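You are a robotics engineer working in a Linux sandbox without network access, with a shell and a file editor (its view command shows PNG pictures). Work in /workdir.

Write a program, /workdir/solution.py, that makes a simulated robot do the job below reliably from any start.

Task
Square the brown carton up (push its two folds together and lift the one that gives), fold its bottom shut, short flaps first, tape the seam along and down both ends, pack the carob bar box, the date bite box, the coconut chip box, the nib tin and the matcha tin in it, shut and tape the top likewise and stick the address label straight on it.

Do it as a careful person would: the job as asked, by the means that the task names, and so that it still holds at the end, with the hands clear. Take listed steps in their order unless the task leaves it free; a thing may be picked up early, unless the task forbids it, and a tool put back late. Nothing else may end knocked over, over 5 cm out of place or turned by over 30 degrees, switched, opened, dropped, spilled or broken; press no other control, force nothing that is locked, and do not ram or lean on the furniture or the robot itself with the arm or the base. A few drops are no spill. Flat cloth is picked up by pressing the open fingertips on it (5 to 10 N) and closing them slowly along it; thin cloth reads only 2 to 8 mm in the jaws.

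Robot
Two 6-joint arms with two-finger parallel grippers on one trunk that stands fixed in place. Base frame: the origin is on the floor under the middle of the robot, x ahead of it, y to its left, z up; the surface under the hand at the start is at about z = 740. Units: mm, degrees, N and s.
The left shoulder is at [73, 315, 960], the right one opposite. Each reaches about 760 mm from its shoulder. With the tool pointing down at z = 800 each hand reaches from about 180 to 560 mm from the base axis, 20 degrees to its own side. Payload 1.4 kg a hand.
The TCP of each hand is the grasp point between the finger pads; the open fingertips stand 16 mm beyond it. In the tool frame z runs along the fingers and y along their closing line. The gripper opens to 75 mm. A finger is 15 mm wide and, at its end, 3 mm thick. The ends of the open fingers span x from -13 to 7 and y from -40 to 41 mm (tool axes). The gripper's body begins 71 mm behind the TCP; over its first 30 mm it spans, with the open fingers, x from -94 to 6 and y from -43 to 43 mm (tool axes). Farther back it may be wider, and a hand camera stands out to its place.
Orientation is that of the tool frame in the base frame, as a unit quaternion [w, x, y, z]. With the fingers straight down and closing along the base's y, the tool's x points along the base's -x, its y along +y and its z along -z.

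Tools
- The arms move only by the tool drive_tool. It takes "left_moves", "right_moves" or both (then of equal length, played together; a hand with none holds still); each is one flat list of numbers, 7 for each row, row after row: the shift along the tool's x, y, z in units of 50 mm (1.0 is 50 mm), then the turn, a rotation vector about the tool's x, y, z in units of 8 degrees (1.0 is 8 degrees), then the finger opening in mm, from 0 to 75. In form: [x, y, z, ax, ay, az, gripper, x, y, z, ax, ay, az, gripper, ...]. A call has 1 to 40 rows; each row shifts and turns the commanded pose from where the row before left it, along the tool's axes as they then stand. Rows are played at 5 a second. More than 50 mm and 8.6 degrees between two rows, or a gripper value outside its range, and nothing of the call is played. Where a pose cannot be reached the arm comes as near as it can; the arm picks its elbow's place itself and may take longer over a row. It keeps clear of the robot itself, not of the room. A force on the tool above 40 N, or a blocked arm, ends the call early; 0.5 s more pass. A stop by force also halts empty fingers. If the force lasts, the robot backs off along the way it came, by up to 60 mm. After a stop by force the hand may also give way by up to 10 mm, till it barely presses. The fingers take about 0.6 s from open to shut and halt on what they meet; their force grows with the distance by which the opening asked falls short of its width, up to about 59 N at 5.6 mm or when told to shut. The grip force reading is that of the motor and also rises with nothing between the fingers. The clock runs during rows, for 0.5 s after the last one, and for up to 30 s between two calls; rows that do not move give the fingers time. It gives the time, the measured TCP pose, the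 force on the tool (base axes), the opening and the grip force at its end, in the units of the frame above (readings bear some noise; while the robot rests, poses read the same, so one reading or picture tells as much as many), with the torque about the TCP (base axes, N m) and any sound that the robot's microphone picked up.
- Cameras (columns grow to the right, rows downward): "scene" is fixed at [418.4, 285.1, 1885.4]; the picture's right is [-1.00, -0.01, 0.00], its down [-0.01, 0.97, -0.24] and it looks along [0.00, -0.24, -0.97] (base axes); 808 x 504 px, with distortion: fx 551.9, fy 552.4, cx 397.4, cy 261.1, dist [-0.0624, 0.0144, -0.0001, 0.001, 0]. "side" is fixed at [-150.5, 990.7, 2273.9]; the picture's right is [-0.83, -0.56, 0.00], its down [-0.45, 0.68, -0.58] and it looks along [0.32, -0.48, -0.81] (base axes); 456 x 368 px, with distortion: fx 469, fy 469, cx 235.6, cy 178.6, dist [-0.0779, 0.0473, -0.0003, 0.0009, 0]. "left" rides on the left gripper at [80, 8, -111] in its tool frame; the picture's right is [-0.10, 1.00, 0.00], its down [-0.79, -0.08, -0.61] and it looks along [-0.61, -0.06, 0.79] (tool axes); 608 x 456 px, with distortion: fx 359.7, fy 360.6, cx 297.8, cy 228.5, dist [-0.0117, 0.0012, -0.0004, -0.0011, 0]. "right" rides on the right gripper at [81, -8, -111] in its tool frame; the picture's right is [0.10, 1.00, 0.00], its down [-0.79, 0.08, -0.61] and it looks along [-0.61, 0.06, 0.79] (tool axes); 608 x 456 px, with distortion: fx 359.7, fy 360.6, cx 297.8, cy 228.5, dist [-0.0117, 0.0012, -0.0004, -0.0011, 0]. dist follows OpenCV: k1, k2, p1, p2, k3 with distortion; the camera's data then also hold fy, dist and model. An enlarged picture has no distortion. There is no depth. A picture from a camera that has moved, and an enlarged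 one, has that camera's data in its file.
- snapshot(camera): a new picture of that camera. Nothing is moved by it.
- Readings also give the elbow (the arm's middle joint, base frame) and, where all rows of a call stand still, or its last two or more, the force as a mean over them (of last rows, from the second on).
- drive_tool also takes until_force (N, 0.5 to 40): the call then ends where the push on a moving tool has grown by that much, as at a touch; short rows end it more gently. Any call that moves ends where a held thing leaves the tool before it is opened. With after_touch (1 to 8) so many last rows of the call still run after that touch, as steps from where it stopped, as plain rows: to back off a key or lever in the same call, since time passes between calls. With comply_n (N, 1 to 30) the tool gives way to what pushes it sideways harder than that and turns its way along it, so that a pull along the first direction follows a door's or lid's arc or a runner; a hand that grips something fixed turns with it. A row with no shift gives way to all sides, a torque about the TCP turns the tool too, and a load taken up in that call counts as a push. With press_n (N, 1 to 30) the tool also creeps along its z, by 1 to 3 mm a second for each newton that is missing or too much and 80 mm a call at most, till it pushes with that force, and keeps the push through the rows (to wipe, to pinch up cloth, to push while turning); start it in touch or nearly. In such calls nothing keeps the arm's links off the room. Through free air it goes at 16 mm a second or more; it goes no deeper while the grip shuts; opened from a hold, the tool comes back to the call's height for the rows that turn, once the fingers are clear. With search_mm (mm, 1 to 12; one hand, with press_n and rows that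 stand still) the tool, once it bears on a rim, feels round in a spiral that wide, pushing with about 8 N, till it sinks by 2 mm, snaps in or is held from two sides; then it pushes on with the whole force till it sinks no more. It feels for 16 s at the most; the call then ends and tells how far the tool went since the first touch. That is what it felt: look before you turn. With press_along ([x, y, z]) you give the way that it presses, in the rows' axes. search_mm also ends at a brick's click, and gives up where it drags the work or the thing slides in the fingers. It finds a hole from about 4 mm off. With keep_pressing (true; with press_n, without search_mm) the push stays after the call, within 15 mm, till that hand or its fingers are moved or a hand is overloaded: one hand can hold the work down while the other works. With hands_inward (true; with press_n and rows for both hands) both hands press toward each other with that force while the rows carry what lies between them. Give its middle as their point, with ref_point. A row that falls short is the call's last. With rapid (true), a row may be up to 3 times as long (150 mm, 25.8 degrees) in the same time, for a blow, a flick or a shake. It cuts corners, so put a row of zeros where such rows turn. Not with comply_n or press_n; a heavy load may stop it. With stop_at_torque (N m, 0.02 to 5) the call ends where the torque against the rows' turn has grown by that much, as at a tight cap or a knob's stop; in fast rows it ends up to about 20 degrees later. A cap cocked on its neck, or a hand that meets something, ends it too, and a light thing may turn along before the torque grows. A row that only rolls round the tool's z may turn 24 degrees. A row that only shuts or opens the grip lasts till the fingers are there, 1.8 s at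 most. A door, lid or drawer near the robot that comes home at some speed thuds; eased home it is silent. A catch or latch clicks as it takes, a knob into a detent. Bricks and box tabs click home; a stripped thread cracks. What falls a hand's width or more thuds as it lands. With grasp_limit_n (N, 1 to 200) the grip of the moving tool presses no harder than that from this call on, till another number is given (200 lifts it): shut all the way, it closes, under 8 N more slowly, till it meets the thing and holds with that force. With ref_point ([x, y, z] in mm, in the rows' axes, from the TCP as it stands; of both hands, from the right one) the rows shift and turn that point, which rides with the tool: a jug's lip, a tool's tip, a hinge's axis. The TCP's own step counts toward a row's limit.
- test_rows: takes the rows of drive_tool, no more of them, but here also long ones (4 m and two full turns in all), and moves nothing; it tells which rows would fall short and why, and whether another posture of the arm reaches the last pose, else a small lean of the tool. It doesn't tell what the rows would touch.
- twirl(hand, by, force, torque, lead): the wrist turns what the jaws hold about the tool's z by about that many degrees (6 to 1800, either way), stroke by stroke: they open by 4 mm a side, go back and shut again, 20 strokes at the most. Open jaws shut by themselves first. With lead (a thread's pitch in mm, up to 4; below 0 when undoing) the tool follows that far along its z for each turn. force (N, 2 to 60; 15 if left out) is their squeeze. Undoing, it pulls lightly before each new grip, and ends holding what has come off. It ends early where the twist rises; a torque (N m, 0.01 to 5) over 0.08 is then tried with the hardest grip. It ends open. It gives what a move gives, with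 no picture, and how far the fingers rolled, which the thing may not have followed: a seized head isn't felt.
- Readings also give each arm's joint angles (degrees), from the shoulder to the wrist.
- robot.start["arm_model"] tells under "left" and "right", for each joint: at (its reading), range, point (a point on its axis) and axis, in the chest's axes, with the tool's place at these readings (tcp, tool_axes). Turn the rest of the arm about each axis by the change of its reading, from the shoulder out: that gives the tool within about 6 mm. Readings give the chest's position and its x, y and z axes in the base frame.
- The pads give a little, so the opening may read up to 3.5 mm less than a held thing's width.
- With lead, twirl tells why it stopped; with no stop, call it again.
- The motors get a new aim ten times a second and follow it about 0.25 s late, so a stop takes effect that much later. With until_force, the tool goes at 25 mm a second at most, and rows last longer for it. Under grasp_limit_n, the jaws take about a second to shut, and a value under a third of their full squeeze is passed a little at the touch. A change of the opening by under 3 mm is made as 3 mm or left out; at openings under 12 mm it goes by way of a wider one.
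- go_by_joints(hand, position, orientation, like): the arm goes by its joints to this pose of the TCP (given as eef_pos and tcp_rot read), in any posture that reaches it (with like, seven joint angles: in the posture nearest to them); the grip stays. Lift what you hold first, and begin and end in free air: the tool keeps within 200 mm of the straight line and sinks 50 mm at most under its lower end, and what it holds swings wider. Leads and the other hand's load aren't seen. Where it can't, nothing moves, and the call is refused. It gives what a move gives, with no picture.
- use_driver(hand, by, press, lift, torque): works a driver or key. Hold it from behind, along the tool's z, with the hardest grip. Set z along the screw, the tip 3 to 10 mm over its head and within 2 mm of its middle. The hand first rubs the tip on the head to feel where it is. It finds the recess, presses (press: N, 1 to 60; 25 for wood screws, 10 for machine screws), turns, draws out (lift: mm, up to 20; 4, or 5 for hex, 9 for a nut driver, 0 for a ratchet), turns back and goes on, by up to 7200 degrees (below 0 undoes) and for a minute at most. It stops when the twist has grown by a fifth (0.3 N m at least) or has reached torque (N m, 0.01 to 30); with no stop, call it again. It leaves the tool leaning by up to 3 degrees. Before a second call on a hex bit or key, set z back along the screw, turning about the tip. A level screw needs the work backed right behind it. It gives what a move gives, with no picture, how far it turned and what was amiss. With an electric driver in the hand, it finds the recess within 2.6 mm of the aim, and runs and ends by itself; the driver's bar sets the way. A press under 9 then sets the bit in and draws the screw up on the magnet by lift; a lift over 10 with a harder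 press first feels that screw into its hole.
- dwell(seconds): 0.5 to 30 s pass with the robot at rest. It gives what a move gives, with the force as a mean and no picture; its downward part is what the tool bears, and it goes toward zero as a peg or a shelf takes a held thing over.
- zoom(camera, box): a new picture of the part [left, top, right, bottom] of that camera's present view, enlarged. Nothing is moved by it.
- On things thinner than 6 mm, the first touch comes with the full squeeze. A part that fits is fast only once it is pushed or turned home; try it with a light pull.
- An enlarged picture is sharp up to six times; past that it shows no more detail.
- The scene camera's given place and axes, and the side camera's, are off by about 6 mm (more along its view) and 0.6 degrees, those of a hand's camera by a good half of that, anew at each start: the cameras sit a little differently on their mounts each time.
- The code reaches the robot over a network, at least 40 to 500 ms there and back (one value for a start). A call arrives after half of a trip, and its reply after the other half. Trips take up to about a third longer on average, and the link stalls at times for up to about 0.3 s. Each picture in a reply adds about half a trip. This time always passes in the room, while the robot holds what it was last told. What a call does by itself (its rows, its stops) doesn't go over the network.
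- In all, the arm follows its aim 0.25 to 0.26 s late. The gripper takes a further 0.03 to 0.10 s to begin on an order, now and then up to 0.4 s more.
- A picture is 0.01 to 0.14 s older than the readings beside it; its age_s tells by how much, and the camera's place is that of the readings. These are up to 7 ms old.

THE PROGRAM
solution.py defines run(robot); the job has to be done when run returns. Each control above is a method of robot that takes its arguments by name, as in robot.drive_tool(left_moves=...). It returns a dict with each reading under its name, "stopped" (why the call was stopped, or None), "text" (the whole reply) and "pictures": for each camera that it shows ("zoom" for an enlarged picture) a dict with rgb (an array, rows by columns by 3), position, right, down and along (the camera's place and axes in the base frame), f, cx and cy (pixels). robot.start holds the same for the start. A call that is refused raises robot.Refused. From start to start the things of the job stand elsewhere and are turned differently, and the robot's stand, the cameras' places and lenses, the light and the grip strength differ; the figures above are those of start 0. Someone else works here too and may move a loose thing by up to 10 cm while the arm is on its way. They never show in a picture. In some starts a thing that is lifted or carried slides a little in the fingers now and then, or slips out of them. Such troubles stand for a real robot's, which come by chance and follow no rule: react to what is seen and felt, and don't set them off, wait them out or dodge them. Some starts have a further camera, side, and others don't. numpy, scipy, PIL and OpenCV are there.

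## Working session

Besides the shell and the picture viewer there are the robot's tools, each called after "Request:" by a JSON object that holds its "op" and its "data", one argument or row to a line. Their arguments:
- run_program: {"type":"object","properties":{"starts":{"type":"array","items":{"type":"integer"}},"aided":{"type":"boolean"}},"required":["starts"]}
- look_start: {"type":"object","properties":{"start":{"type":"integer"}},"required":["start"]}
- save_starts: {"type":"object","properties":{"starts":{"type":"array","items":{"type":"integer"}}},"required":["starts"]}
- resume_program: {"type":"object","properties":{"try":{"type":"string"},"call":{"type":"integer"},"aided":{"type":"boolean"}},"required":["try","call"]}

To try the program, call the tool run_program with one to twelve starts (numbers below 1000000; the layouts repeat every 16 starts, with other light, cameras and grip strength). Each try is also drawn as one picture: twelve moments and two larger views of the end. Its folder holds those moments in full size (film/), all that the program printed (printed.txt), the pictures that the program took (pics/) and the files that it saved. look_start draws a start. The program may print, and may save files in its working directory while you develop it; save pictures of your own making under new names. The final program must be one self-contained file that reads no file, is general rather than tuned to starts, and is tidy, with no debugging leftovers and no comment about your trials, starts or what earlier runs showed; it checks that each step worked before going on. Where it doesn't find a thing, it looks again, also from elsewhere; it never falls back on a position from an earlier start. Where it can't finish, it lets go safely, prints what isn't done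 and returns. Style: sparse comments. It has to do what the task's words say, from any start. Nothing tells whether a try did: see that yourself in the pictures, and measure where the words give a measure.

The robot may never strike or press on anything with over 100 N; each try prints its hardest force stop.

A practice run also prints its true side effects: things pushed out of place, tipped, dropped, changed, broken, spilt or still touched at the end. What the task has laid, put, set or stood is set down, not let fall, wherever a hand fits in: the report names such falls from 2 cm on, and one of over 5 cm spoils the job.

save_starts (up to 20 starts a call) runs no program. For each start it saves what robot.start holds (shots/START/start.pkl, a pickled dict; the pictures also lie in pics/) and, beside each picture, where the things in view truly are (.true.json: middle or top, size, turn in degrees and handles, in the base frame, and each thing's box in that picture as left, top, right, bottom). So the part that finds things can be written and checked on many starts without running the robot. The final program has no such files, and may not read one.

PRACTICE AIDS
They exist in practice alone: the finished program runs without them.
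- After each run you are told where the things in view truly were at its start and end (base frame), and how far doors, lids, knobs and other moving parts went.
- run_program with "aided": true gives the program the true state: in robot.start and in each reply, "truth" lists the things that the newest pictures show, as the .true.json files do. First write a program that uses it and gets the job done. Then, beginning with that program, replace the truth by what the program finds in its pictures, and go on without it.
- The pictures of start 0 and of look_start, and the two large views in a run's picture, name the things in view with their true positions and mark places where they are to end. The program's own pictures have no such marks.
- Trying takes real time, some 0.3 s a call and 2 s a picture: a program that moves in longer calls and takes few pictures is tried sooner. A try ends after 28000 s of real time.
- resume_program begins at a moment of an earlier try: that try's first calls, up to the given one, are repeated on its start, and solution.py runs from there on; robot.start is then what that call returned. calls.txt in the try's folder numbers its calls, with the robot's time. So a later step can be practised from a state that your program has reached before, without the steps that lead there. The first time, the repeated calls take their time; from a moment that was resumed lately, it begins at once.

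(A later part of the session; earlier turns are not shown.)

```bash
cd /workdir; cat src/c2_eyes.py
```

```text
TALL, SHORT = 179.0, 106.0  # height of the shut end, bottom up and bottom down
BOARD, FEEDER = 8, 75
# Width, length and height of the goods, and their hues
GOODS = {"carob bar box": ((50, 120, 32), -90), "date bite box": ((48, 95, 36), 20), "coconut chip box": ((45, 90, 36), 132),
         "nib tin": ((54, 54, 38), -36), "matcha tin": ((54, 54, 38), 72)}
RED = -38
PLATFORM = block((-86, 163), (-440, 440), (808, 858))  # the arms stand on it
GUN = Pattern([drum(37, 8.5, 36, [57]), block((-152, -23), (-28.5, -6.5), (22, 52))])
GUN_BOARD = Pattern([block((-165, 165), (-85, 85), [BOARD])], border=10)
TRAY = Pattern([block((-150, 150), (-95, 95), [BOARD])], border=10, doubt=0.05)  # the board under the goods
SLOTS = Pattern([block((51 * s, 122 * s), (-3, 3), [12]) for s in (1, -1)])


def good_pattern(name):
    w, l, h = GOODS[name][0]
    zs = (BOARD + 4, BOARD + h)
    if w == l:
        return Pattern([drum(0, 0, w / 2, zs)], [drum(0, 0, 0.41 * w, zs[1:])])
    return Pattern([block((-w / 2, w / 2), (-l / 2, l / 2), zs)], [block((-0.3 * w, 0.3 * w), (-0.43 * l, 0.43 * l), zs[1:])])


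def see_good(view, name, guess, radius):
    """Of the two ways round, the one is given that suits the left wrist."""
    (w, l, _), hue = GOODS[name]
    least = 0.65 * view.wood if 0 < hue < 30 else 0.15
    place, score = good_pattern(name).find(view, view.hue(hue, least), guess, radius, 0 if w == l else 90 if radius > 60 else 25)
    square = heading(place.origin - shoulder("left")) + 90
    yaw = square if w == l else square + wrap(place.yaw - square + 12, 180) - 12 if radius > 60 else place.yaw
    return Place(*place.origin[:2], yaw), score


def see_gun(view, guess, radius):
    place, score = GUN.find(view, view.hue(RED, 0.3), guess, radius, 180 if radius > 200 else 35)
    return Place(*place.origin[:2], wrap(place.yaw)), score


def hull(mask, size):
    """The convex hull of those parts of a mask that are at least so wide; everything, if there are none."""
    solid = cv2.morphologyEx(mask.astype(np.uint8), cv2.MORPH_OPEN, np.ones((size, size)))
    return cv2.fillConvexPoly(solid, cv2.convexHull(cv2.findNonZero(solid)), 1) if solid.any() else solid + 1


def see_board(view, pattern, guess, radius):
    """Only what lies within the table's outline counts, as a board may overhang a floor that is as grey."""
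    view.open *= hull(view.brown, 9)
    return pattern.find(view, 1 - view.brown.astype(np.float32), guess, radius, 20)


def see_label(view, guess, radius, height=FEEDER):
    """The label's x points from its overhanging end to the feeder."""
    light = cv2.morphologyEx(view.colour[..., 0], cv2.MORPH_CLOSE, np.ones((int(4 * view.scale(guess.origin)) | 1,) * 2))
    level = np.median(light[view.brown]) if view.brown.any() else np.median(light)
    white = np.clip((light - level + 0.5) / 0.6, 0, 1) * np.clip((0.8 * view.wood - np.abs(view.colour[..., 1])) / 0.12, 0, 1)
    pattern = Pattern([block((-57, 57), (-38, 38), [height])], border=12)
    place, score = pattern.find(view, white.astype(np.float32), guess, radius, 90 if radius > 60 else 20)
    away = heading(place.origin - shoulder("right"))
    return Place(*place.origin[:2], wrap(place.yaw - away, 180) + away), score


def fit_flat(view, guess, radius, degrees, scaled=False):
    """Place of the flat carton, how well it shows, and by what share it looks too large."""
    def model(n):
        return guess.at(n[0], n[1], 0) + FLAT_ENDS * (1 + n[3] / 100) @ rz(guess.yaw + n[2]).T

    scale, n = view.scale(guess.origin), np.zeros(4)
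    coarse = Match(view, model, FLAT_WIDTHS, n, int(scale * (1.5 * radius + 5 * degrees)) + 8)
    n = coarse.best(grid((radius, 2), (radius, 2), (degrees, 0.7), (0, 1)), 2 * scale)
    for sigmas in ((4, 3, 3, 2), (2, 1.5, 1.5)):
        n = n + Match(view, model, FLAT_WIDTHS, n, 12).refine(V(20, 20, 5, 2 if scaled else 0.01), n * V(0, 0, 0, 1), sigmas)
    return guess.moved(*n[:3]), Match(view, model, FLAT_WIDTHS, n, 6).score(), n[3] / 100


def find_flat(view, guess, radius):
    light, size = view.colour[..., 0], int(12 * view.scale(guess.origin)) | 1
    dark = cv2.morphologyEx(light, cv2.MORPH_BLACKHAT, np.ones((size, size)))
    among_card = cv2.blur(view.brown.astype(np.float32), (3 * size, 3 * size)) > 0.6
    slots = SLOTS.find(view, np.clip(dark / 0.8, 0, 1) * among_card, guess, radius, 90)[0]
    place, score, _ = max((fit_flat(view, slots.moved(yaw=turn).moved(y=40), 10, 2) for turn in (0, 180)), key=lambda fit: fit[1])
    return Place(*place.origin[:2], wrap(place.yaw)), score


def outline(face):
    return [(a, b, 0) for a, b in zip(face, np.roll(face, -1, 0))]


def standing(top, shear, angles):
    """Faces and lines of the standing carton; the flaps are the far and near long ones, then the left and right short ones."""
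    faces, lines = [], []
    for (out, half, wide, hinge), angle in zip(((V(1, 0, 0), 77, 107, 2), (V(-1, 0, 0), 77, 107, 2),
                                               (V(0, 1, 0), 112, 72, 5.7), (V(0, -1, 0), 112, 72, 5.7)), angles):
        across, foot, edge = np.cross(UP, out), out * (half + 1), out * half + UP * (top - hinge)
        tip = edge + 75 * (np.cos(rad(angle)) * UP - np.sin(rad(angle)) * out)
        wall = V(*[foot + s * (wide + 6) * across + z * UP for s, z in ((-1, top - hinge), (-1, 0), (1, 0), (1, top - hinge))])
        flap = V(edge - wide * across, tip - wide * across, tip + wide * across, edge + wide * across)
        faces += [wall, flap]
        lines += outline(wall)[1:] + outline(flap)[:3]
    skew = V((1, np.sin(rad(shear)), 0), (0, 1, 0), (0, 0, 1))
    ends, widths = pieces(lines)
    return V(*faces) @ skew, ends @ skew, widths


def shut(top, shear):
    """Faces and lines of the carton with its upper end shut."""
    ring = V((78, 113, 0), (-78, 113, 0), (-78, -113, 0), (78, -113, 0)) @ V((1, np.sin(rad(shear)), 0), (0, 1, 0), (0, 0, 1))
    lid = ring + (top - 1) * UP
    walls = [V(a, b, b + (top - 1) * UP, a + (top - 1) * UP) for a, b in zip(ring, np.roll(ring, -1, 0))]
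    return V(lid, *walls), *pieces([line for wall in walls for line in outline(wall)[:3]])


def lying(angle):
    """Faces and lines of the opened carton that lies on a long wall."""
    rise = 150 * V(0, -np.cos(rad(angle)), np.sin(rad(angle))) + 3.5 * UP
    ring, x = [V(0, 111, 0), V(0, -111, 0), V(0, -111, 0) + rise, V(0, 111, 0) + rise], V(1, 0, 0)
    faces = V(*[(a - 124 * x, a + 124 * x, b + 124 * x, b - 124 * x) for a, b in zip(ring, np.roll(ring, -1, 0))])
    lines = []
    for s in (1, -1):
        lines += [(rise + a, rise + b, width) for a, b, width in (
            (V(126 * s, -107, 0), V(126 * s, 107, 0), 0), (V(50.7 * s, -107, 0), V(50.7 * s, 107, 0), 3),
            (V(-50, 111 * s, 0), V(50, 111 * s, 0), 0), (V(51, 107 * s, 0), V(126, 107 * s, 0), 0),
            (V(-51, 107 * s, 0), V(-126, 107 * s, 0), 0))]
        lines += [(V(-124, 112 * s, 1), V(124, 112 * s, 1), 0), (V(126 * s, -107, 2), V(126 * s, 107, 2), 0)]
        lines += [(V(122 * s, y, 3), V(122 * s, y, -6) + rise, 0) for y in (111, -111)]
    return faces, *pieces(lines)


def unhidden(eye, points, faces):
    ray = eye - points
    ray /= np.linalg.norm(ray, axis=1)[:, None]
    shown = np.ones(len(points), bool)
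    for corner, u, _, v in faces:
        normal = np.cross(u - corner, v - corner)
        distance = (corner - points) @ normal / (ray @ normal + 1e-9)
        hit = (points + distance[:, None] * ray - corner) @ np.linalg.pinv(V(u - corner, v - corner))
        shown &= ~((distance > 8) & np.all((hit > 0) & (hit < 1), 1))
    return shown


class Solid:
    """Fits a carton to a view. Its numbers are x, y and yaw from the guess, then those of its shape."""

    def __init__(self, view, shape, guess, numbers):
        self.view, self.shape, self.guess, self.start = view, shape, guess, np.r_[0, 0, 0, numbers].astype(float)
        self.n, self.scale = self.start.copy(), view.scale(guess.origin + 100 * UP)

    def placed(self, n):
        place = self.guess.moved(*n[:3])
        faces, ends, widths = self.shape(*n[3:])
        return place.origin + faces @ place.axes.T, place.origin + ends @ place.axes.T, widths

    def match(self, n, mm):
        faces, ends, widths = self.placed(n)
        shown = unhidden(self.view.position, ends.mean(1), faces)
        return Match(self.view, lambda m: self.placed(m)[1], widths, n, int(mm * self.scale) + 4, shown)

    def locate(self, radius, degrees):
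        changes = grid((radius, 3), (radius, 3), (degrees, 1.5))
        changes = np.c_[changes, np.zeros((len(changes), len(self.n) - 3))]
        self.n += self.match(self.n, 1.5 * radius + 2.5 * degrees).best(changes, 3 * self.scale)

    def scan(self, i, values):
        """Tries the values for one number, with a slight liking for the expected one."""
        def worth(value):
            match = self.match(np.where(np.arange(len(self.n)) == i, value, self.n), 3)
            moving = np.abs(match.slope[:, i]) > 0
            share = (match.strength[moving].max(1).sum() + 2) / (match.seen[moving].max(1).sum() + 3)
            return share - min(0.09, 0.003 * abs(value - self.start[i]))

        self.n[i] = max(values, key=worth)

    def refine(self, spread):
        for sigmas in ((3, 2.5, 2), (2, 1.5, 1.5)):
            self.n += self.match(self.n, 8).refine(np.r_[8, 8, 3, spread], 0 * self.n, V(*sigmas) * self.scale)
        return self.guess.moved(*self.n[:3]), self.match(self.n, 3).score()


def fit_tube(view, guess, radius):
    solid = Solid(view, lying, guess, [90])
    solid.locate(radius, 15)
    place, score = solid.refine([4])
    return (place, solid.n[3]), score


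def fit_box(view, guess, radius, top, likely):
    """Begins with the likely flaps, and with other shapes and turns only if they fit badly."""
    flaps = likely[0]
    least = np.where(np.min(likely, 0) > V(180, 180, 45, 45), 42, -18)  # a short flap that has been folded stays so
    shapes = [[0, *angles] for angles in likely] + [[-7, *flaps], [7, *flaps], [0, *flaps[:2], 0, 0], [0, 0, 0, 55, 55], [-20, 0, 0, 0, 0]]
    turns = (0, 36, -36, 72, -72)
    starts = [(0, shape) for shape in shapes] if radius < 100 else [(a, shape) for shape in shapes[:2] for a in turns]
    fits = []
    for turn, shape in starts:
        solid = Solid(view, lambda shear, *angles: standing(top, shear, angles), guess.moved(yaw=turn), np.maximum(shape, [-90, *least]))
        solid.locate(radius, 18)
        for stage in range(3):
            for i in range(4, 8) if stage else ():
                solid.scan(i, np.arange(least[i - 4], 91, 6))
            solid.refine([3, 3, 3, 3, 3])
            solid.locate(6, 3)
            place, score = solid.refine([3, 4, 4, 4, 4])
            surprise = np.minimum(np.abs(solid.n[4:] - flaps), 40).sum()
            fits.append(((place, solid.n[3], solid.n[4:].copy()), score - 0.0005 * surprise))
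        if max(score for _, score in fits) > 0.845:
            break
    return max(fits, key=lambda fit: fit[1])


def fit_shut(view, guess, radius, top):
    fits = []
    for shear in (0, -4, 4):
        solid = Solid(view, lambda shear: shut(top, shear), guess, [shear])
        solid.locate(radius, 18)
        fits.append(solid.refine([2]))
    return max(fits, key=lambda fit: fit[1])


def tape_share(view, box, top):
    """Along what share of the seam tape shows: a band that is unlike the card beside it, and no dark gap."""
    spots = V(*[[box.at(x, y, top) for x in (-55, -48, -8, -4, 0, 4, 8, 48, 55)] for y in range(-96, 97, 4)])
    pixels = view.project(spots)
    colour, seen = view.sample(view.colour, pixels), view.sample(view.open, pixels).min(1) > 0.5
    change = colour[:, 2:7] - np.median(colour[:, [0, 1, 7, 8]], axis=1)[:, None]
    taped = (np.linalg.norm(change.mean(1) * V(0.6, 1, 1), axis=1) > 0.045) & (change[..., 0].min(1) > -0.4)
    taped &= np.abs(colour[:, 1, 0] - colour[:, 7, 0]) < 0.2
    return taped[seen].sum() / max(seen.sum(), 25)


def sight_flat(view, flat):
    """Finds the flat carton in a hand's picture; gives its points, and the picture's lines that they lie on."""
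    ends = flat.origin + FLAT_ENDS @ flat.axes.T

    def model(n):
        return view.position + ((ends - view.position) @ view.axes - n[3:]) @ from_rotvec(n[:3]) @ view.axes.T

    n, still = np.zeros(6), (0, 1)
    n += Match(view, model, FLAT_WIDTHS, n, 90).best(grid((11, 0.5), (11, 0.5), (9, 1), still, still, still), 3)
    n += Match(view, model, FLAT_WIDTHS, n, 30).best(grid((1.5, 0.3), (1.5, 0.3), (2, 0.5), still, still, (24, 4)), 2)
    rough = np.r_[n[:3], 0, 0, 0]
    for sigmas in ((6, 5, 4, 4, 3), (4, 3, 2.5, 2, 2), (2, 2, 1.5, 1.5)):
        n += Match(view, model, FLAT_WIDTHS, n, 16).refine(V(3, 3, 3, 15, 15, 15), n - rough, sigmas)
    match = Match(view, model, FLAT_WIDTHS, n, 8)
    offset, trust = match.targets(np.zeros(6), 1.5)
    if match.score() > 0.52 and trust.sum() > 15:
        return ends.mean(1), match.middle + offset[:, None] * match.normal, match.normal * np.sqrt(trust)[:, None]


def fit_build(hand, sightings):
    """The arm's build that explains the sightings (joints, view, points, pixels, normals); drops those that stay far off."""
    def errors(numbers):
        build = Build(hand, numbers)
        for q, view, points, pixels, normals in sightings:
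            view.position, view.axes = build.camera(q, *view.given)
            yield np.sum((view.project(points) - pixels) * normals, 1)

    while len(sightings) >= 4:
        fit = least_squares(lambda x: np.concatenate([*errors(x), 3 * x / Build.SPREAD]), np.zeros(18), loss="soft_l1",
                            f_scale=1.5, x_scale=Build.SPREAD, max_nfev=30)
        misfit = [np.linalg.norm(error) / np.linalg.norm(sighting[4]) for error, sighting in zip(errors(fit.x), sightings)]
        if max(misfit) < 2.5:
            return Build(hand, fit.x)
        del sightings[np.argmax(misfit)]
    return Build(hand)


def vantages(hand, target, count):
    """Postures, as different as can be, in which the hand's camera looks at the target."""
    rng, found = np.random.default_rng(0), []
    for yaw, pitch, lean, roll, distance in rng.uniform((-135, -15, -30, -60, 240), (135, 40, 30, 60, 340), (1500, 5)):
        R = rz(yaw) @ ry(-pitch) @ rx(lean) @ DOWN @ rz(roll)
        p = target - R @ (V(80, 8 * SIDE[hand], -111) + distance * V(-0.39, 0, 0.92))
        q, room = ik(hand, p, R)
        if room > 12 and 865 < p[2] < 970 and 230 < p[0] < 510 and -130 < p[1] * SIDE[hand] < 330 and links(hand, q)[3][2] > 950:
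            found.append((p, R, q * V(2, 1, 1, 1, 1, 0.6)))
    chosen = found[:1]
    while len(chosen) < min(count, len(found)):
        chosen.append(max(found, key=lambda a: min(np.linalg.norm(a[2] - b[2]) for b in chosen)))
    return [(p, R, 75) for p, R, q in sorted(chosen, key=lambda a: a[2][5])]


def rim(xs, ys):
    corners = V((xs[0], ys[0]), (xs[1], ys[0]), (xs[1], ys[1]), (xs[0], ys[1]))
    return np.vstack([np.linspace(a, b, 16, endpoint=False) for a, b, _ in outline(corners)])


FLAT_RIM = rim((-125, 125), (-183, 183))


class Room:
    """The bare table, from a view in which the carton still lies flat."""
    CENTRE, HALF, STEP = V(450, -100, TABLE + 3), 700, 3

    def __init__(self, view, flat):
        brown, known = view.plan(view.brown.astype(np.float32), self.CENTRE, self.HALF, self.STEP)
        bare = ((brown > 0.5) & (known > 0.5)).astype(np.uint8)
        self.beyond = ndimage.binary_opening((hull(bare, 8) == 0) & (known > 0.5), np.ones((6, 6)))
        carton = cv2.fillConvexPoly(np.zeros_like(bare), cv2.convexHull(self.cells(flat.origin + FLAT_ENDS[:, 0] @ flat.axes.T)), 1)
        carton = cv2.dilate(carton, np.ones((3, 3)))
        parts = ndimage.label(cv2.morphologyEx(bare | carton, cv2.MORPH_OPEN, np.ones((4, 4))))[0]
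        bare = parts == parts[tuple(self.cells(flat.origin)[::-1])]
        table = hull(bare & (carton == 0), 4)
        self.inland = (ndimage.distance_transform_edt(table) - ndimage.distance_transform_edt(1 - table)) * self.STEP
        taken = ndimage.binary_opening(~bare & (self.inland > 12) & (known > 0.5), np.ones((5, 5)))
        self.space = (ndimage.distance_transform_edt(~taken) - ndimage.distance_transform_edt(taken)) * self.STEP

    def cells(self, points):
        n = self.HALF // self.STEP
        return np.clip(np.round((points[..., :2] - self.CENTRE[:2]) / self.STEP) + n, 0, 2 * n).astype(np.int32)

    def least(self, chart, places, points):
        """Least value of the chart under the points, for each place (x, y, yaw)."""
        x, y, yaw = np.moveaxis(places[..., None], -2, 0)
        spots = x + 1j * y + np.exp(1j * rad(yaw)) * (points @ [1, 1j])
        cells = self.cells(np.stack([spots.real, spots.imag], -1))
        return chart[cells[..., 1], cells[..., 0]].min(-1)

    def inside(self, point):
        return self.inland[tuple(self.cells(point)[::-1])]

    def off_edge(self, point, mm):
        """False if the table is seen to end within so many millimetres to the right of a point; a wall may stand there."""
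        return not self.beyond[tuple(self.cells(point - V(0, mm, 0))[::-1])]

    def slack(self, middles):
        """By how many millimetres the flat carton, with its middle at these places, lies well enough to be squared."""
        yaw = middles[..., 2]
        x, y = middles[..., 0] - 75 * np.sin(rad(yaw)), middles[..., 1] + 75 * np.cos(rad(yaw))
        return np.min([self.least(self.space, middles, FLAT_RIM) - 2, self.least(self.space, middles, rim((-12, 12), (-204, 204))) - 5,
                       self.least(self.inland, middles, rim((-60, 60), (-215, 215))),
                       x - 358, 450 - x, y + 150, 100 - y, (492 + 1.9 * yaw - x - 0.9 * y) / 1.3,
                       3 * (yaw + 10 - np.maximum(y - 30, 0) / 8), 3 * (20 - yaw)], 0)

    def next_slide(self, middle):
        """End of the next straight slide on the way to a good place; None if there is no way."""
        here = middle.numbers()
        ticks = [np.arange(low, high, step) + (at - low) % step for low, high, step, at in
                 zip((250, -330, -130), (560, 110, 130), (8, 8, 4), here)]
        places = np.stack(np.meshgrid(*ticks, indexing="ij"), -1)
        slack = np.stack([self.slack(part) for part in places])
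        clearance = np.stack([self.least(self.space, part, FLAT_RIM) for part in places])
        overhang = np.stack([np.maximum(50 - self.least(self.inland, part, np.zeros((1, 2))), 0) for part in places])
        toll, cost = 1 + np.maximum(10 - clearance, 0) ** 2 / 12 + overhang, 3 * np.maximum(18 - slack, 0) + 1e4 * (slack < 0)
        for _ in range(70):
            cost = np.minimum(cost, ndimage.minimum_filter(cost, 3, mode="nearest") + toll)
        at, steps = np.array([np.argmin(np.abs(t - v)) for t, v in zip(ticks, here)]), grid(*[(1, 1)] * 3)
        if cost[tuple(at)] > 1e4:
            return None
        path = []
        while not path or cost[path[-1]] < 3 * max(18 - slack[path[-1]], 0) + 1e4 * (slack[path[-1]] < 0):
            near = np.clip(at + steps, 0, V(*cost.shape) - 1).astype(int)
            at = near[np.argmin(cost[tuple(near.T)] + 0.01 * np.abs(steps).sum(1))]
            path.append(tuple(at))
        if min(clearance[cell] for cell in path) < min(clearance[path[0]], 0) - 5:
            return None
        for i, end in reversed(list(enumerate(path))):
            allowed = min(8, *(clearance[cell] for cell in path[:i + 1])) - 3
            line = np.linspace(here, places[end], 12)[1:]
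            if i < 2 or (abs(line[-1, 2] - here[2]) <= 40 and self.least(self.space, line, FLAT_RIM).min() >= allowed):
                return Place(*places[end])

    def nearest(self, wish, points):
        """The place near the wished one at which the points have room."""
        places = wish.numbers() + grid((45, 3), (60, 3), (0, 1))
        shortfall = np.maximum(22 - self.least(self.space, places, points), 0)
        return Place(*places[np.argmin(4 * shortfall + np.linalg.norm(places - wish.numbers(), axis=1))])


class Eyes:
    def __init__(self, arms):
        self.arms = arms
        pictures = arms.robot.start.get("pictures", {})
        self.fixed = {name: View(pictures[name]) for name in ("scene", "side") if name in pictures}
        self.shift, self.missed = {name: np.zeros(3) for name in self.fixed}, None

    def look(self, camera, around=None, radius=0):
        arms, box = self.arms, None
        if around is not None:
            whole = self.fixed[camera]
            centre, half = whole.project(around - self.shift[camera]), radius * whole.scale(around)
            half = np.minimum(half * whole.size / whole.size[1], whole.size / 2)
            centre = np.clip(centre, half, whole.size - half)
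            box = [int(v) for v in (*(centre - half), *(centre + half))]
        reply = arms.call("zoom", camera=camera, box=box) if box else arms.call("snapshot", camera=camera)
        view = View(reply["pictures"]["zoom" if box else camera])
        if camera in SIDE:
            view.position, view.axes = arms.build[camera].camera(arms.joints(camera), *view.given)
        else:
            view.position = view.position + self.shift[camera]
            view.hide(PLATFORM)
        for h in SIDE:
            view.cover(arms.build[h].links(arms.joints(h)), arms.width(h), own=h == camera)
        return view

    def from_hand(self, target):
        """A view of the target from the nearer hand, held high."""
        hand = "left" if target[1] > 0 else "right"
        away, poses = heading(target - shoulder(hand)), []
        for r, swing, pitch, roll in grid((30, 30), (20, 20), (20, 5), (100, 25)) + V(270, 0, 20, 0):
            p, R = shoulder(hand) + rz(away + swing) @ V(r, 0, 60), rz(away + swing) @ ry(-pitch) @ DOWN @ rz(roll)
            off_centre = np.linalg.norm(unit((target - p) @ R - V(80, 0, -111)) - V(-0.39, 0, 0.92))
            poses.append((off_centre + (300 - r + 2 * abs(swing) + abs(roll)) / 1500 + (ik(hand, p, R)[1] < 2), p, R))
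        self.arms.go(hand, (*min(poses, key=lambda pose: pose[0])[1:], None), by_joints=True, hold=4)
        view = self.look(hand)
        self.arms.park(hand)
        return view

    def seek(self, what, see, around, size, radius, least, sure=0):
        """Looks for a thing near where it should be, then farther afield and from elsewhere, till it is sure."""
        wide, sightings = max(radius, 130), []
        for camera, r in (("scene", radius), *((camera, wide) for camera in self.fixed), (None, wide)):
            view = self.look(camera, around, size + r) if camera else self.from_hand(around)
            sightings.append(see(view, r))
            self.arms.job.saw(what, camera, view, *sightings[-1], least)
            if sightings[-1][1] > max(least, sure):
                break
        found, score = max(sightings, key=lambda sighting: sighting[1])
        if score <= least:
            raise Trouble(f"the {what} was not found")
        return found

    def below(self, hand, see, guess, least):
        """Where a hand that is about to take a thing sees it. Missed twice in one place, it is only hard to see from there."""
        view = self.look(hand)
        found, score = see(view, guess, 45)
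        self.arms.job.saw("below", hand, view, found, score, least, guess)
        if score > least:
            return found
        missed, self.missed = self.missed, guess
        if missed and missed.near(guess, 15, 360):
            return guess
        raise Trouble("it is not where it was")

    def clear_the_view(self):
        """Chooses resting places from which the arms hide little of the table."""
        eye = self.fixed["scene"].position
        table = block(np.linspace(220, 640, 8), np.linspace(-570, 420, 16), (TABLE + 30,))
        points = np.vstack([table, block(np.linspace(270, 560, 6), np.linspace(-170, 150, 6), (TABLE + 250,))])
        rays = (points - eye) / np.linalg.norm(points - eye, axis=1)[:, None]
        for h, s in SIDE.items():
            def hidden(pose):
                centres, radii = zip(*spheres(links(h, ik(h, *pose)[0])))
                return (np.linalg.norm(np.cross((centres - eye)[:, None], rays), axis=2) < V(*radii)[:, None] + 15).any(0).sum()

            places = [(a, shoulder(h) + rz(s * a) @ V(r, 0, 60)) for r in (235, 195, 160) for a in (12, 30, 50, 70)]
            poses = [(p, rz(s * a) @ ry(-15) @ DOWN) for a, p in places if p[1] > -445]
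            self.arms.rest[h] = min(poses, key=hidden)

    def flat(self, guess, radius=30):
        return self.seek("flat carton", lambda view, r: find_flat(view, guess.moved(y=-40), r),
                         guess.at(0, -75, 10), 190, radius, 0.58, 0.65)

    def first_flat(self):
        """Finds the carton; its size tells how far off the cameras are, and the scene camera sets the frame for all."""
        flat = self.flat(self.flat(Place(420, -20, 0), 330))
        for camera in self.fixed:
            view = self.look(camera, flat.at(0, -75, 10), 230)
            seen, score, excess = fit_flat(view, flat, 45, 2, scaled=True)
            if score > 0.58:
                self.shift[camera] += excess * (seen.origin - view.position) + flat.origin - seen.origin
        return flat

    def calibrate(self, hand, flat):
        """Learns the arm's build from what its camera sees of the flat carton."""
        arms, shots = self.arms, []
        for pose in vantages(hand, np.maximum(flat.at(0, -75, 10), V(290, 100 * SIDE[hand] - 300, 0)), 10):
            arms.go(hand, pose, by_joints=True, speed=45, spin=8, hold=3)
            shots.append((arms.joints(hand), self.look(hand)))
        arms.park(hand)
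        for _ in range(2):
            for q, view in shots:
                view.position, view.axes = arms.build[hand].camera(q, *view.given)
            sightings = [(q, view, *lines) for q, view in shots if (lines := sight_flat(view, flat))]
            arms.build[hand] = fit_build(hand, sightings)
            self.arms.job.note("build", hand, len(sightings), arms.build[hand].numbers)
        arms.by_joints(hand, *arms.rest[hand])
        return len(sightings) >= 6

    def tube(self, guess):
        return self.seek("opened carton", lambda view, r: fit_tube(view, guess, r), guess.at(0, 0, 90), 160, 45, 0.6)

    def box(self, guess, top, likely):
        """Place of the standing carton, how far it is out of square, and the angles of its flaps."""
        return self.seek("carton", lambda view, r: fit_box(view, guess, r, top, likely), guess.at(0, 0, 0.7 * top), 145, 42, 0.74)

    def shut(self, guess, top):
        """Place of the shut carton, and whether tape shows along its seam."""
        def see(view, radius):
            box, score = fit_shut(view, guess, radius, top)
            return (box, tape_share(view, box, top) > 0.8), score

        return self.seek("shut carton", see, guess.at(0, 0, 0.7 * top), 145, 42, 0.68)

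    def gun(self, guess, radius=40):
        try:
            return self.seek("tape gun", lambda view, r: see_gun(view, guess, r), guess.at(0, 0, 50), 150, radius, 0.62, 0.74)
        except Trouble:
            if radius > 200:
                raise
            return self.gun(self.gun(guess, 330))

    def board(self, pattern, guess):
        return self.seek("grey board", lambda view, r: see_board(view, pattern, guess, r), guess.at(0, 0, BOARD), 170, 80, 0.5)

    def good(self, name, guess, radius=70):
        return self.seek(name, lambda view, r: see_good(view, name, guess, r), guess.at(0, 0, 40), 60, radius, 0.5)

    def label(self, guess, radius=70, height=FEEDER):
        return self.seek("address label", lambda view, r: see_label(view, guess, r, height),
                         guess.at(0, 0, height), 70, radius, 0.6, 0.66)

    def label_gone(self, place):
        view = self.look("scene", place.at(0, 0, FEEDER), 110)
        found, score = see_label(view, place, 20)
        self.arms.job.saw("address label", "scene", view, found, score, 0.5)
        return score < 0.5
```

```bash
cd /workdir; ls runs/162_start56 runs/162_start56/pics | tail -40; cat src/b_arms.py
```

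```text
531_zoom.json
531_zoom.png
566_zoom.json
566_zoom.png
567_zoom.json
567_zoom.png
571_right.json
571_right.png
643_zoom.json
643_zoom.png
644_zoom.json
644_zoom.png
645_zoom.json
645_zoom.png
649_right.json
649_right.png
661_zoom.json
661_zoom.png
662_zoom.json
662_zoom.png
663_zoom.json
663_zoom.png
668_right.json
668_right.png
674_zoom.json
674_zoom.png
680_right.json
680_right.png
686_zoom.json
686_zoom.png
691_right.json
691_right.png
697_zoom.json
697_zoom.png
702_right.json
702_right.png
708_scene.json
708_scene.png
709_zoom.json
709_zoom.png


STAY = (None, None, None)
FREE = {"left": V(0, 0, 0), "right": V(0, 0, 0)}


def leaned(hand, p, R):
    """A pose that would stretch the arm is leaned outward about the fingertips."""
    tip, axis = p + 16 * R[:, 2], rz(heading(p - shoulder(hand)))[:, 1]
    for angle in range(21):
        S = from_rotvec(-angle * axis) @ R
        if ik(hand, tip - 16 * S[:, 2], S)[0][2] > 33:
            return tip - 16 * S[:, 2], S
    return p, R


def both(*pairs):
    """Turns a series of waypoints for each hand into a path for each hand."""
    return {hand: [pair[hand] for pair in pairs] for hand in pairs[0]}


class Arms:
    """Drives the arms along waypoints (position, axes, opening), making up for their soft, sticky joints."""

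    def __init__(self, robot):
        self.robot, self.now = robot, robot.start
        self.build = {h: Build(h) for h in SIDE}
        self.aim, self.sent = {h: self.pose(h) for h in SIDE}, {h: self.reading(h) for h in SIDE}
        self.grip = {h: float(np.clip(self.width(h), 0, 75)) for h in SIDE}
        self.sense, self.wrench, self.offset = ({h: np.zeros(6) for h in SIDE} for _ in range(3))
        self.sounds, self.rest = [], {h: (V(290, 350 * s, 1010), ry(-20) @ DOWN) for h, s in SIDE.items()}

    def call(self, control, **arguments):
        try:
            reply = getattr(self.robot, control)(**arguments)
        except self.robot.Refused as refusal:
            raise Trouble(f"{control} was refused: {refusal}")
        if "left_eef_pos" in reply:
            self.now = reply
        for line in re.findall(r"heard: (.*)", reply["text"]):
            self.sounds += re.findall(r"[a-z]+", line)
        return reply

    def reading(self, hand):
        w, x, y, z = self.now[hand + "_tcp_rot"]
        return V(*self.now[hand + "_eef_pos"]), Rotation.from_quat([x, y, z, w]).as_matrix()

    def joints(self, hand):
        return ik(hand, *self.reading(hand))[0]

    def pose(self, hand):
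        return self.build[hand].links(self.joints(hand))[4:]

    def tip(self, hand):
        p, R = self.pose(hand)
        return p + 16 * R[:, 2]

    def width(self, hand):
        return self.now[hand + "_gripper_width"]

    def dwell(self, seconds):
        self.call("dwell", seconds=seconds)

    def by_joints(self, hand, p, R):
        """Also makes sure that the robot's commanded pose is the one that later rows count from."""
        asked = links(hand, np.clip(self.build[hand].joints(p, R), LOW + 3, HIGH - 3))[4:]
        x, y, z, w = Rotation.from_matrix(asked[1]).as_quat().tolist()
        reply = self.call("go_by_joints", hand=hand, position=asked[0].tolist(), orientation=[w, x, y, z])
        for state in (self.sense, self.wrench, self.offset):
            state[hand] = np.zeros(6)
        self.aim[hand], self.sent[hand] = (self.pose(hand), self.reading(hand)) if reply["stopped"] else ((p, R), asked)
        if reply["stopped"]:
            raise Trouble(reply["stopped"])

    def regain(self, hands):
        """Makes the commanded poses known again after a stop; hands that are too close together back off first."""
        for backed in (False, True):
            try:
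                for h in hands:
                    self.by_joints(h, *self.pose(h))
                return
            except Trouble:
                if backed:
                    raise
                self.call("drive_tool", **{h + "_moves": [0, 0, -0.4, 0, 0, 0, self.grip[h]] * 5 for h in hands})

    def interpolate(self, paths, speed, spin, by_joints):
        poses, at, grip = [], dict(self.aim), dict(self.grip)
        for i in range(max(map(len, paths.values()))):
            goal, n = {}, 1
            for h, path in paths.items():
                p, R, opening = path[min(i, len(path) - 1)]
                goal[h] = leaned(h, at[h][0] if p is None else p, at[h][1] if R is None else R)
                grip[h] = grip[h] if opening is None else opening
                way = np.linalg.norm(goal[h][0] - at[h][0]) / speed
                n = max(n, int(np.ceil(max(way, np.linalg.norm(rotvec(at[h][1].T @ goal[h][1])) / spin) - 1e-6)))
            for k in np.arange(1, n + 1) / n:
                step = {}
                for h, (p, R) in goal.items():
                    p0, R0 = at[h]
                    if by_joints:
                        arch = V(0, -min(1, 7 * k, 7 * (1 - k)) * min(6, np.linalg.norm(p - p0) / 40), 0, 0, 0, 0)
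                        step[h] = (*links(h, (1 - k) * ik(h, p0, R0)[0] + k * ik(h, p, R)[0] + arch)[4:], grip[h])
                    else:
                        step[h] = (p0 + k * (p - p0), R0 @ from_rotvec(k * rotvec(R0.T @ R)), grip[h])
                poses.append(step)
            at.update(goal)
        return poses

    def command(self, hand, q, sense, wrench):
        """The pose to ask for so that the arm stands at q and pushes with the wrench."""
        reach = np.linalg.norm((links(hand, q)[3] - shoulder(hand))[:2])
        friction = V(0.27, 0.95 + 0.003 * (reach - 330), 0.87, 0.72, 0.6, 0.55)
        give = deg(jacobian(hand, q).T @ wrench / STIFFNESS) if wrench.any() else 0
        return links(hand, np.clip(q + give + friction * sense + self.offset[hand], LOW + 3, HIGH - 3))[4:]

    def move(self, left=None, right=None, speed=30, spin=6, hold=2, push=None, ramp=3, by_joints=False, again=True, **options):
        """Speed and spin are per row; push gives each hand a force or wrench, reached over ramp rows and kept."""
        paths = {h: path for h, path in (("left", left), ("right", right)) if path}
        push = push or {}
        paths.update({h: [STAY] for h in push if h not in paths})
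        poses = self.interpolate(paths, speed, spin, by_joints)
        poses += poses[-1:] * hold
        for h in paths:
            if margin(h, [poses[-1][h]]) < -25:
                raise Trouble(f"the {h} hand cannot reach there")
        before, sent, rows = dict(self.wrench), dict(self.sent), []
        self.wrench.update({h: np.r_[w, np.zeros(6)][:6] for h, w in push.items()})
        joints, wanted = {h: self.build[h].joints(*self.aim[h]) for h in paths}, {h: self.wrench[h] for h in paths}
        for i, step in enumerate(poses):
            goal, n, k = {}, 1, min(1, (i + 1) / min(ramp, len(poses)))
            for h in paths:
                q = self.build[h].joints(*step[h][:2])
                self.sense[h], joints[h] = np.clip(self.sense[h] + (q - joints[h]) / 0.12, -1, 1), q
                p, R = goal[h] = self.command(h, q, self.sense[h], (1 - k) * before[h] + k * self.wrench[h])
                n = max(n, int(np.linalg.norm(p - sent[h][0]) / 49) + 1,
                        int(np.linalg.norm(rotvec(sent[h][1].T @ R)) / 8.4) + 1)
            for rest in range(n, 0, -1):
                row = {"step": i}
                for h, (p, R) in goal.items():
                    shift, turn = (p - sent[h][0]) / rest, rotvec(sent[h][1].T @ R) / rest
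                    row[h] = np.round(np.r_[sent[h][1].T @ shift / 50, turn / 8, step[h][2]], 7).tolist()
                    sent[h] = (sent[h][0] + shift, sent[h][1] @ from_rotvec(turn))
                rows.append(row)
        for i in range(0, len(rows), 40):
            part = rows[i:i + 40]
            reply = self.call("drive_tool", **{h + "_moves": sum((row[h] for row in part), []) for h in paths}, **options)
            self.grip.update({h: part[-1][h][6] for h in paths})
            stop = reply["stopped"]
            short = [float(x) for pair in re.findall(r"short by ([\d.]+) mm and ([\d.]+)", reply["text"]) for x in pair]
            if stop or short:
                self.regain(paths)
                if stop or max(short) > 22:
                    raise Trouble(stop or "a pose was out of reach")
                if again:
                    rest = both(*poses[part[-1]["step"]:])
                    self.move(**rest, speed=speed, spin=spin, push=wanted, again=False, **options)
                return
        self.sent = sent
        self.aim.update({h: poses[-1][h][:2] for h in paths})

    def go(self, hand, *waypoints, push=None, **options):
        self.move(**{hand: list(waypoints) or [STAY]}, push=None if push is None else {hand: push}, **options)

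    def shift(self, hand, by, **options):
        self.go(hand, (self.aim[hand][0] + by, None, None), **options)

    def fingers(self, hand, opening, hold=3, **options):
        self.go(hand, (None, None, opening), hold=hold, **options)

    def trim(self, hand, held=(), gain=0.7, lever=V(0, 0, 0)):
        """Offsets the joints against the pose error, except in the directions in which the lever's end is held."""
        (p, R), (p0, R0) = self.pose(hand), self.aim[hand]
        error = np.r_[(p0 - p) / 1000, rad(rotvec(R0 @ R.T))]
        for normal in held:
            error[:3] -= normal * (normal @ (error[:3] + np.cross(error[3:], lever / 1000)))
        change = deg(np.linalg.solve(jacobian(hand, ik(hand, p0, R0)[0]), error))
        self.offset[hand] = np.clip(self.offset[hand] + gain * change, -8, 8)

    def settle(self, *hands, times=1):
        for _ in range(times):
            for h in hands:
                self.trim(h)
            self.move(**{h: [STAY] for h in hands}, hold=1)

    def untrim(self, *hands):
        for h in hands or SIDE:
            self.offset[h] = np.zeros(6)

    def park(self, *hands):
        """Takes hands that are in free air out of the cameras' way."""
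        self.untrim(*hands)
        hands = hands or tuple(SIDE)
        self.move(**{h: [(*self.rest[h], None)] for h in hands},
                  speed=40, spin=8, hold=0, by_joints=True, push={h: FREE[h] for h in hands})
        for h in hands:
            self.by_joints(h, *self.aim[h])
```

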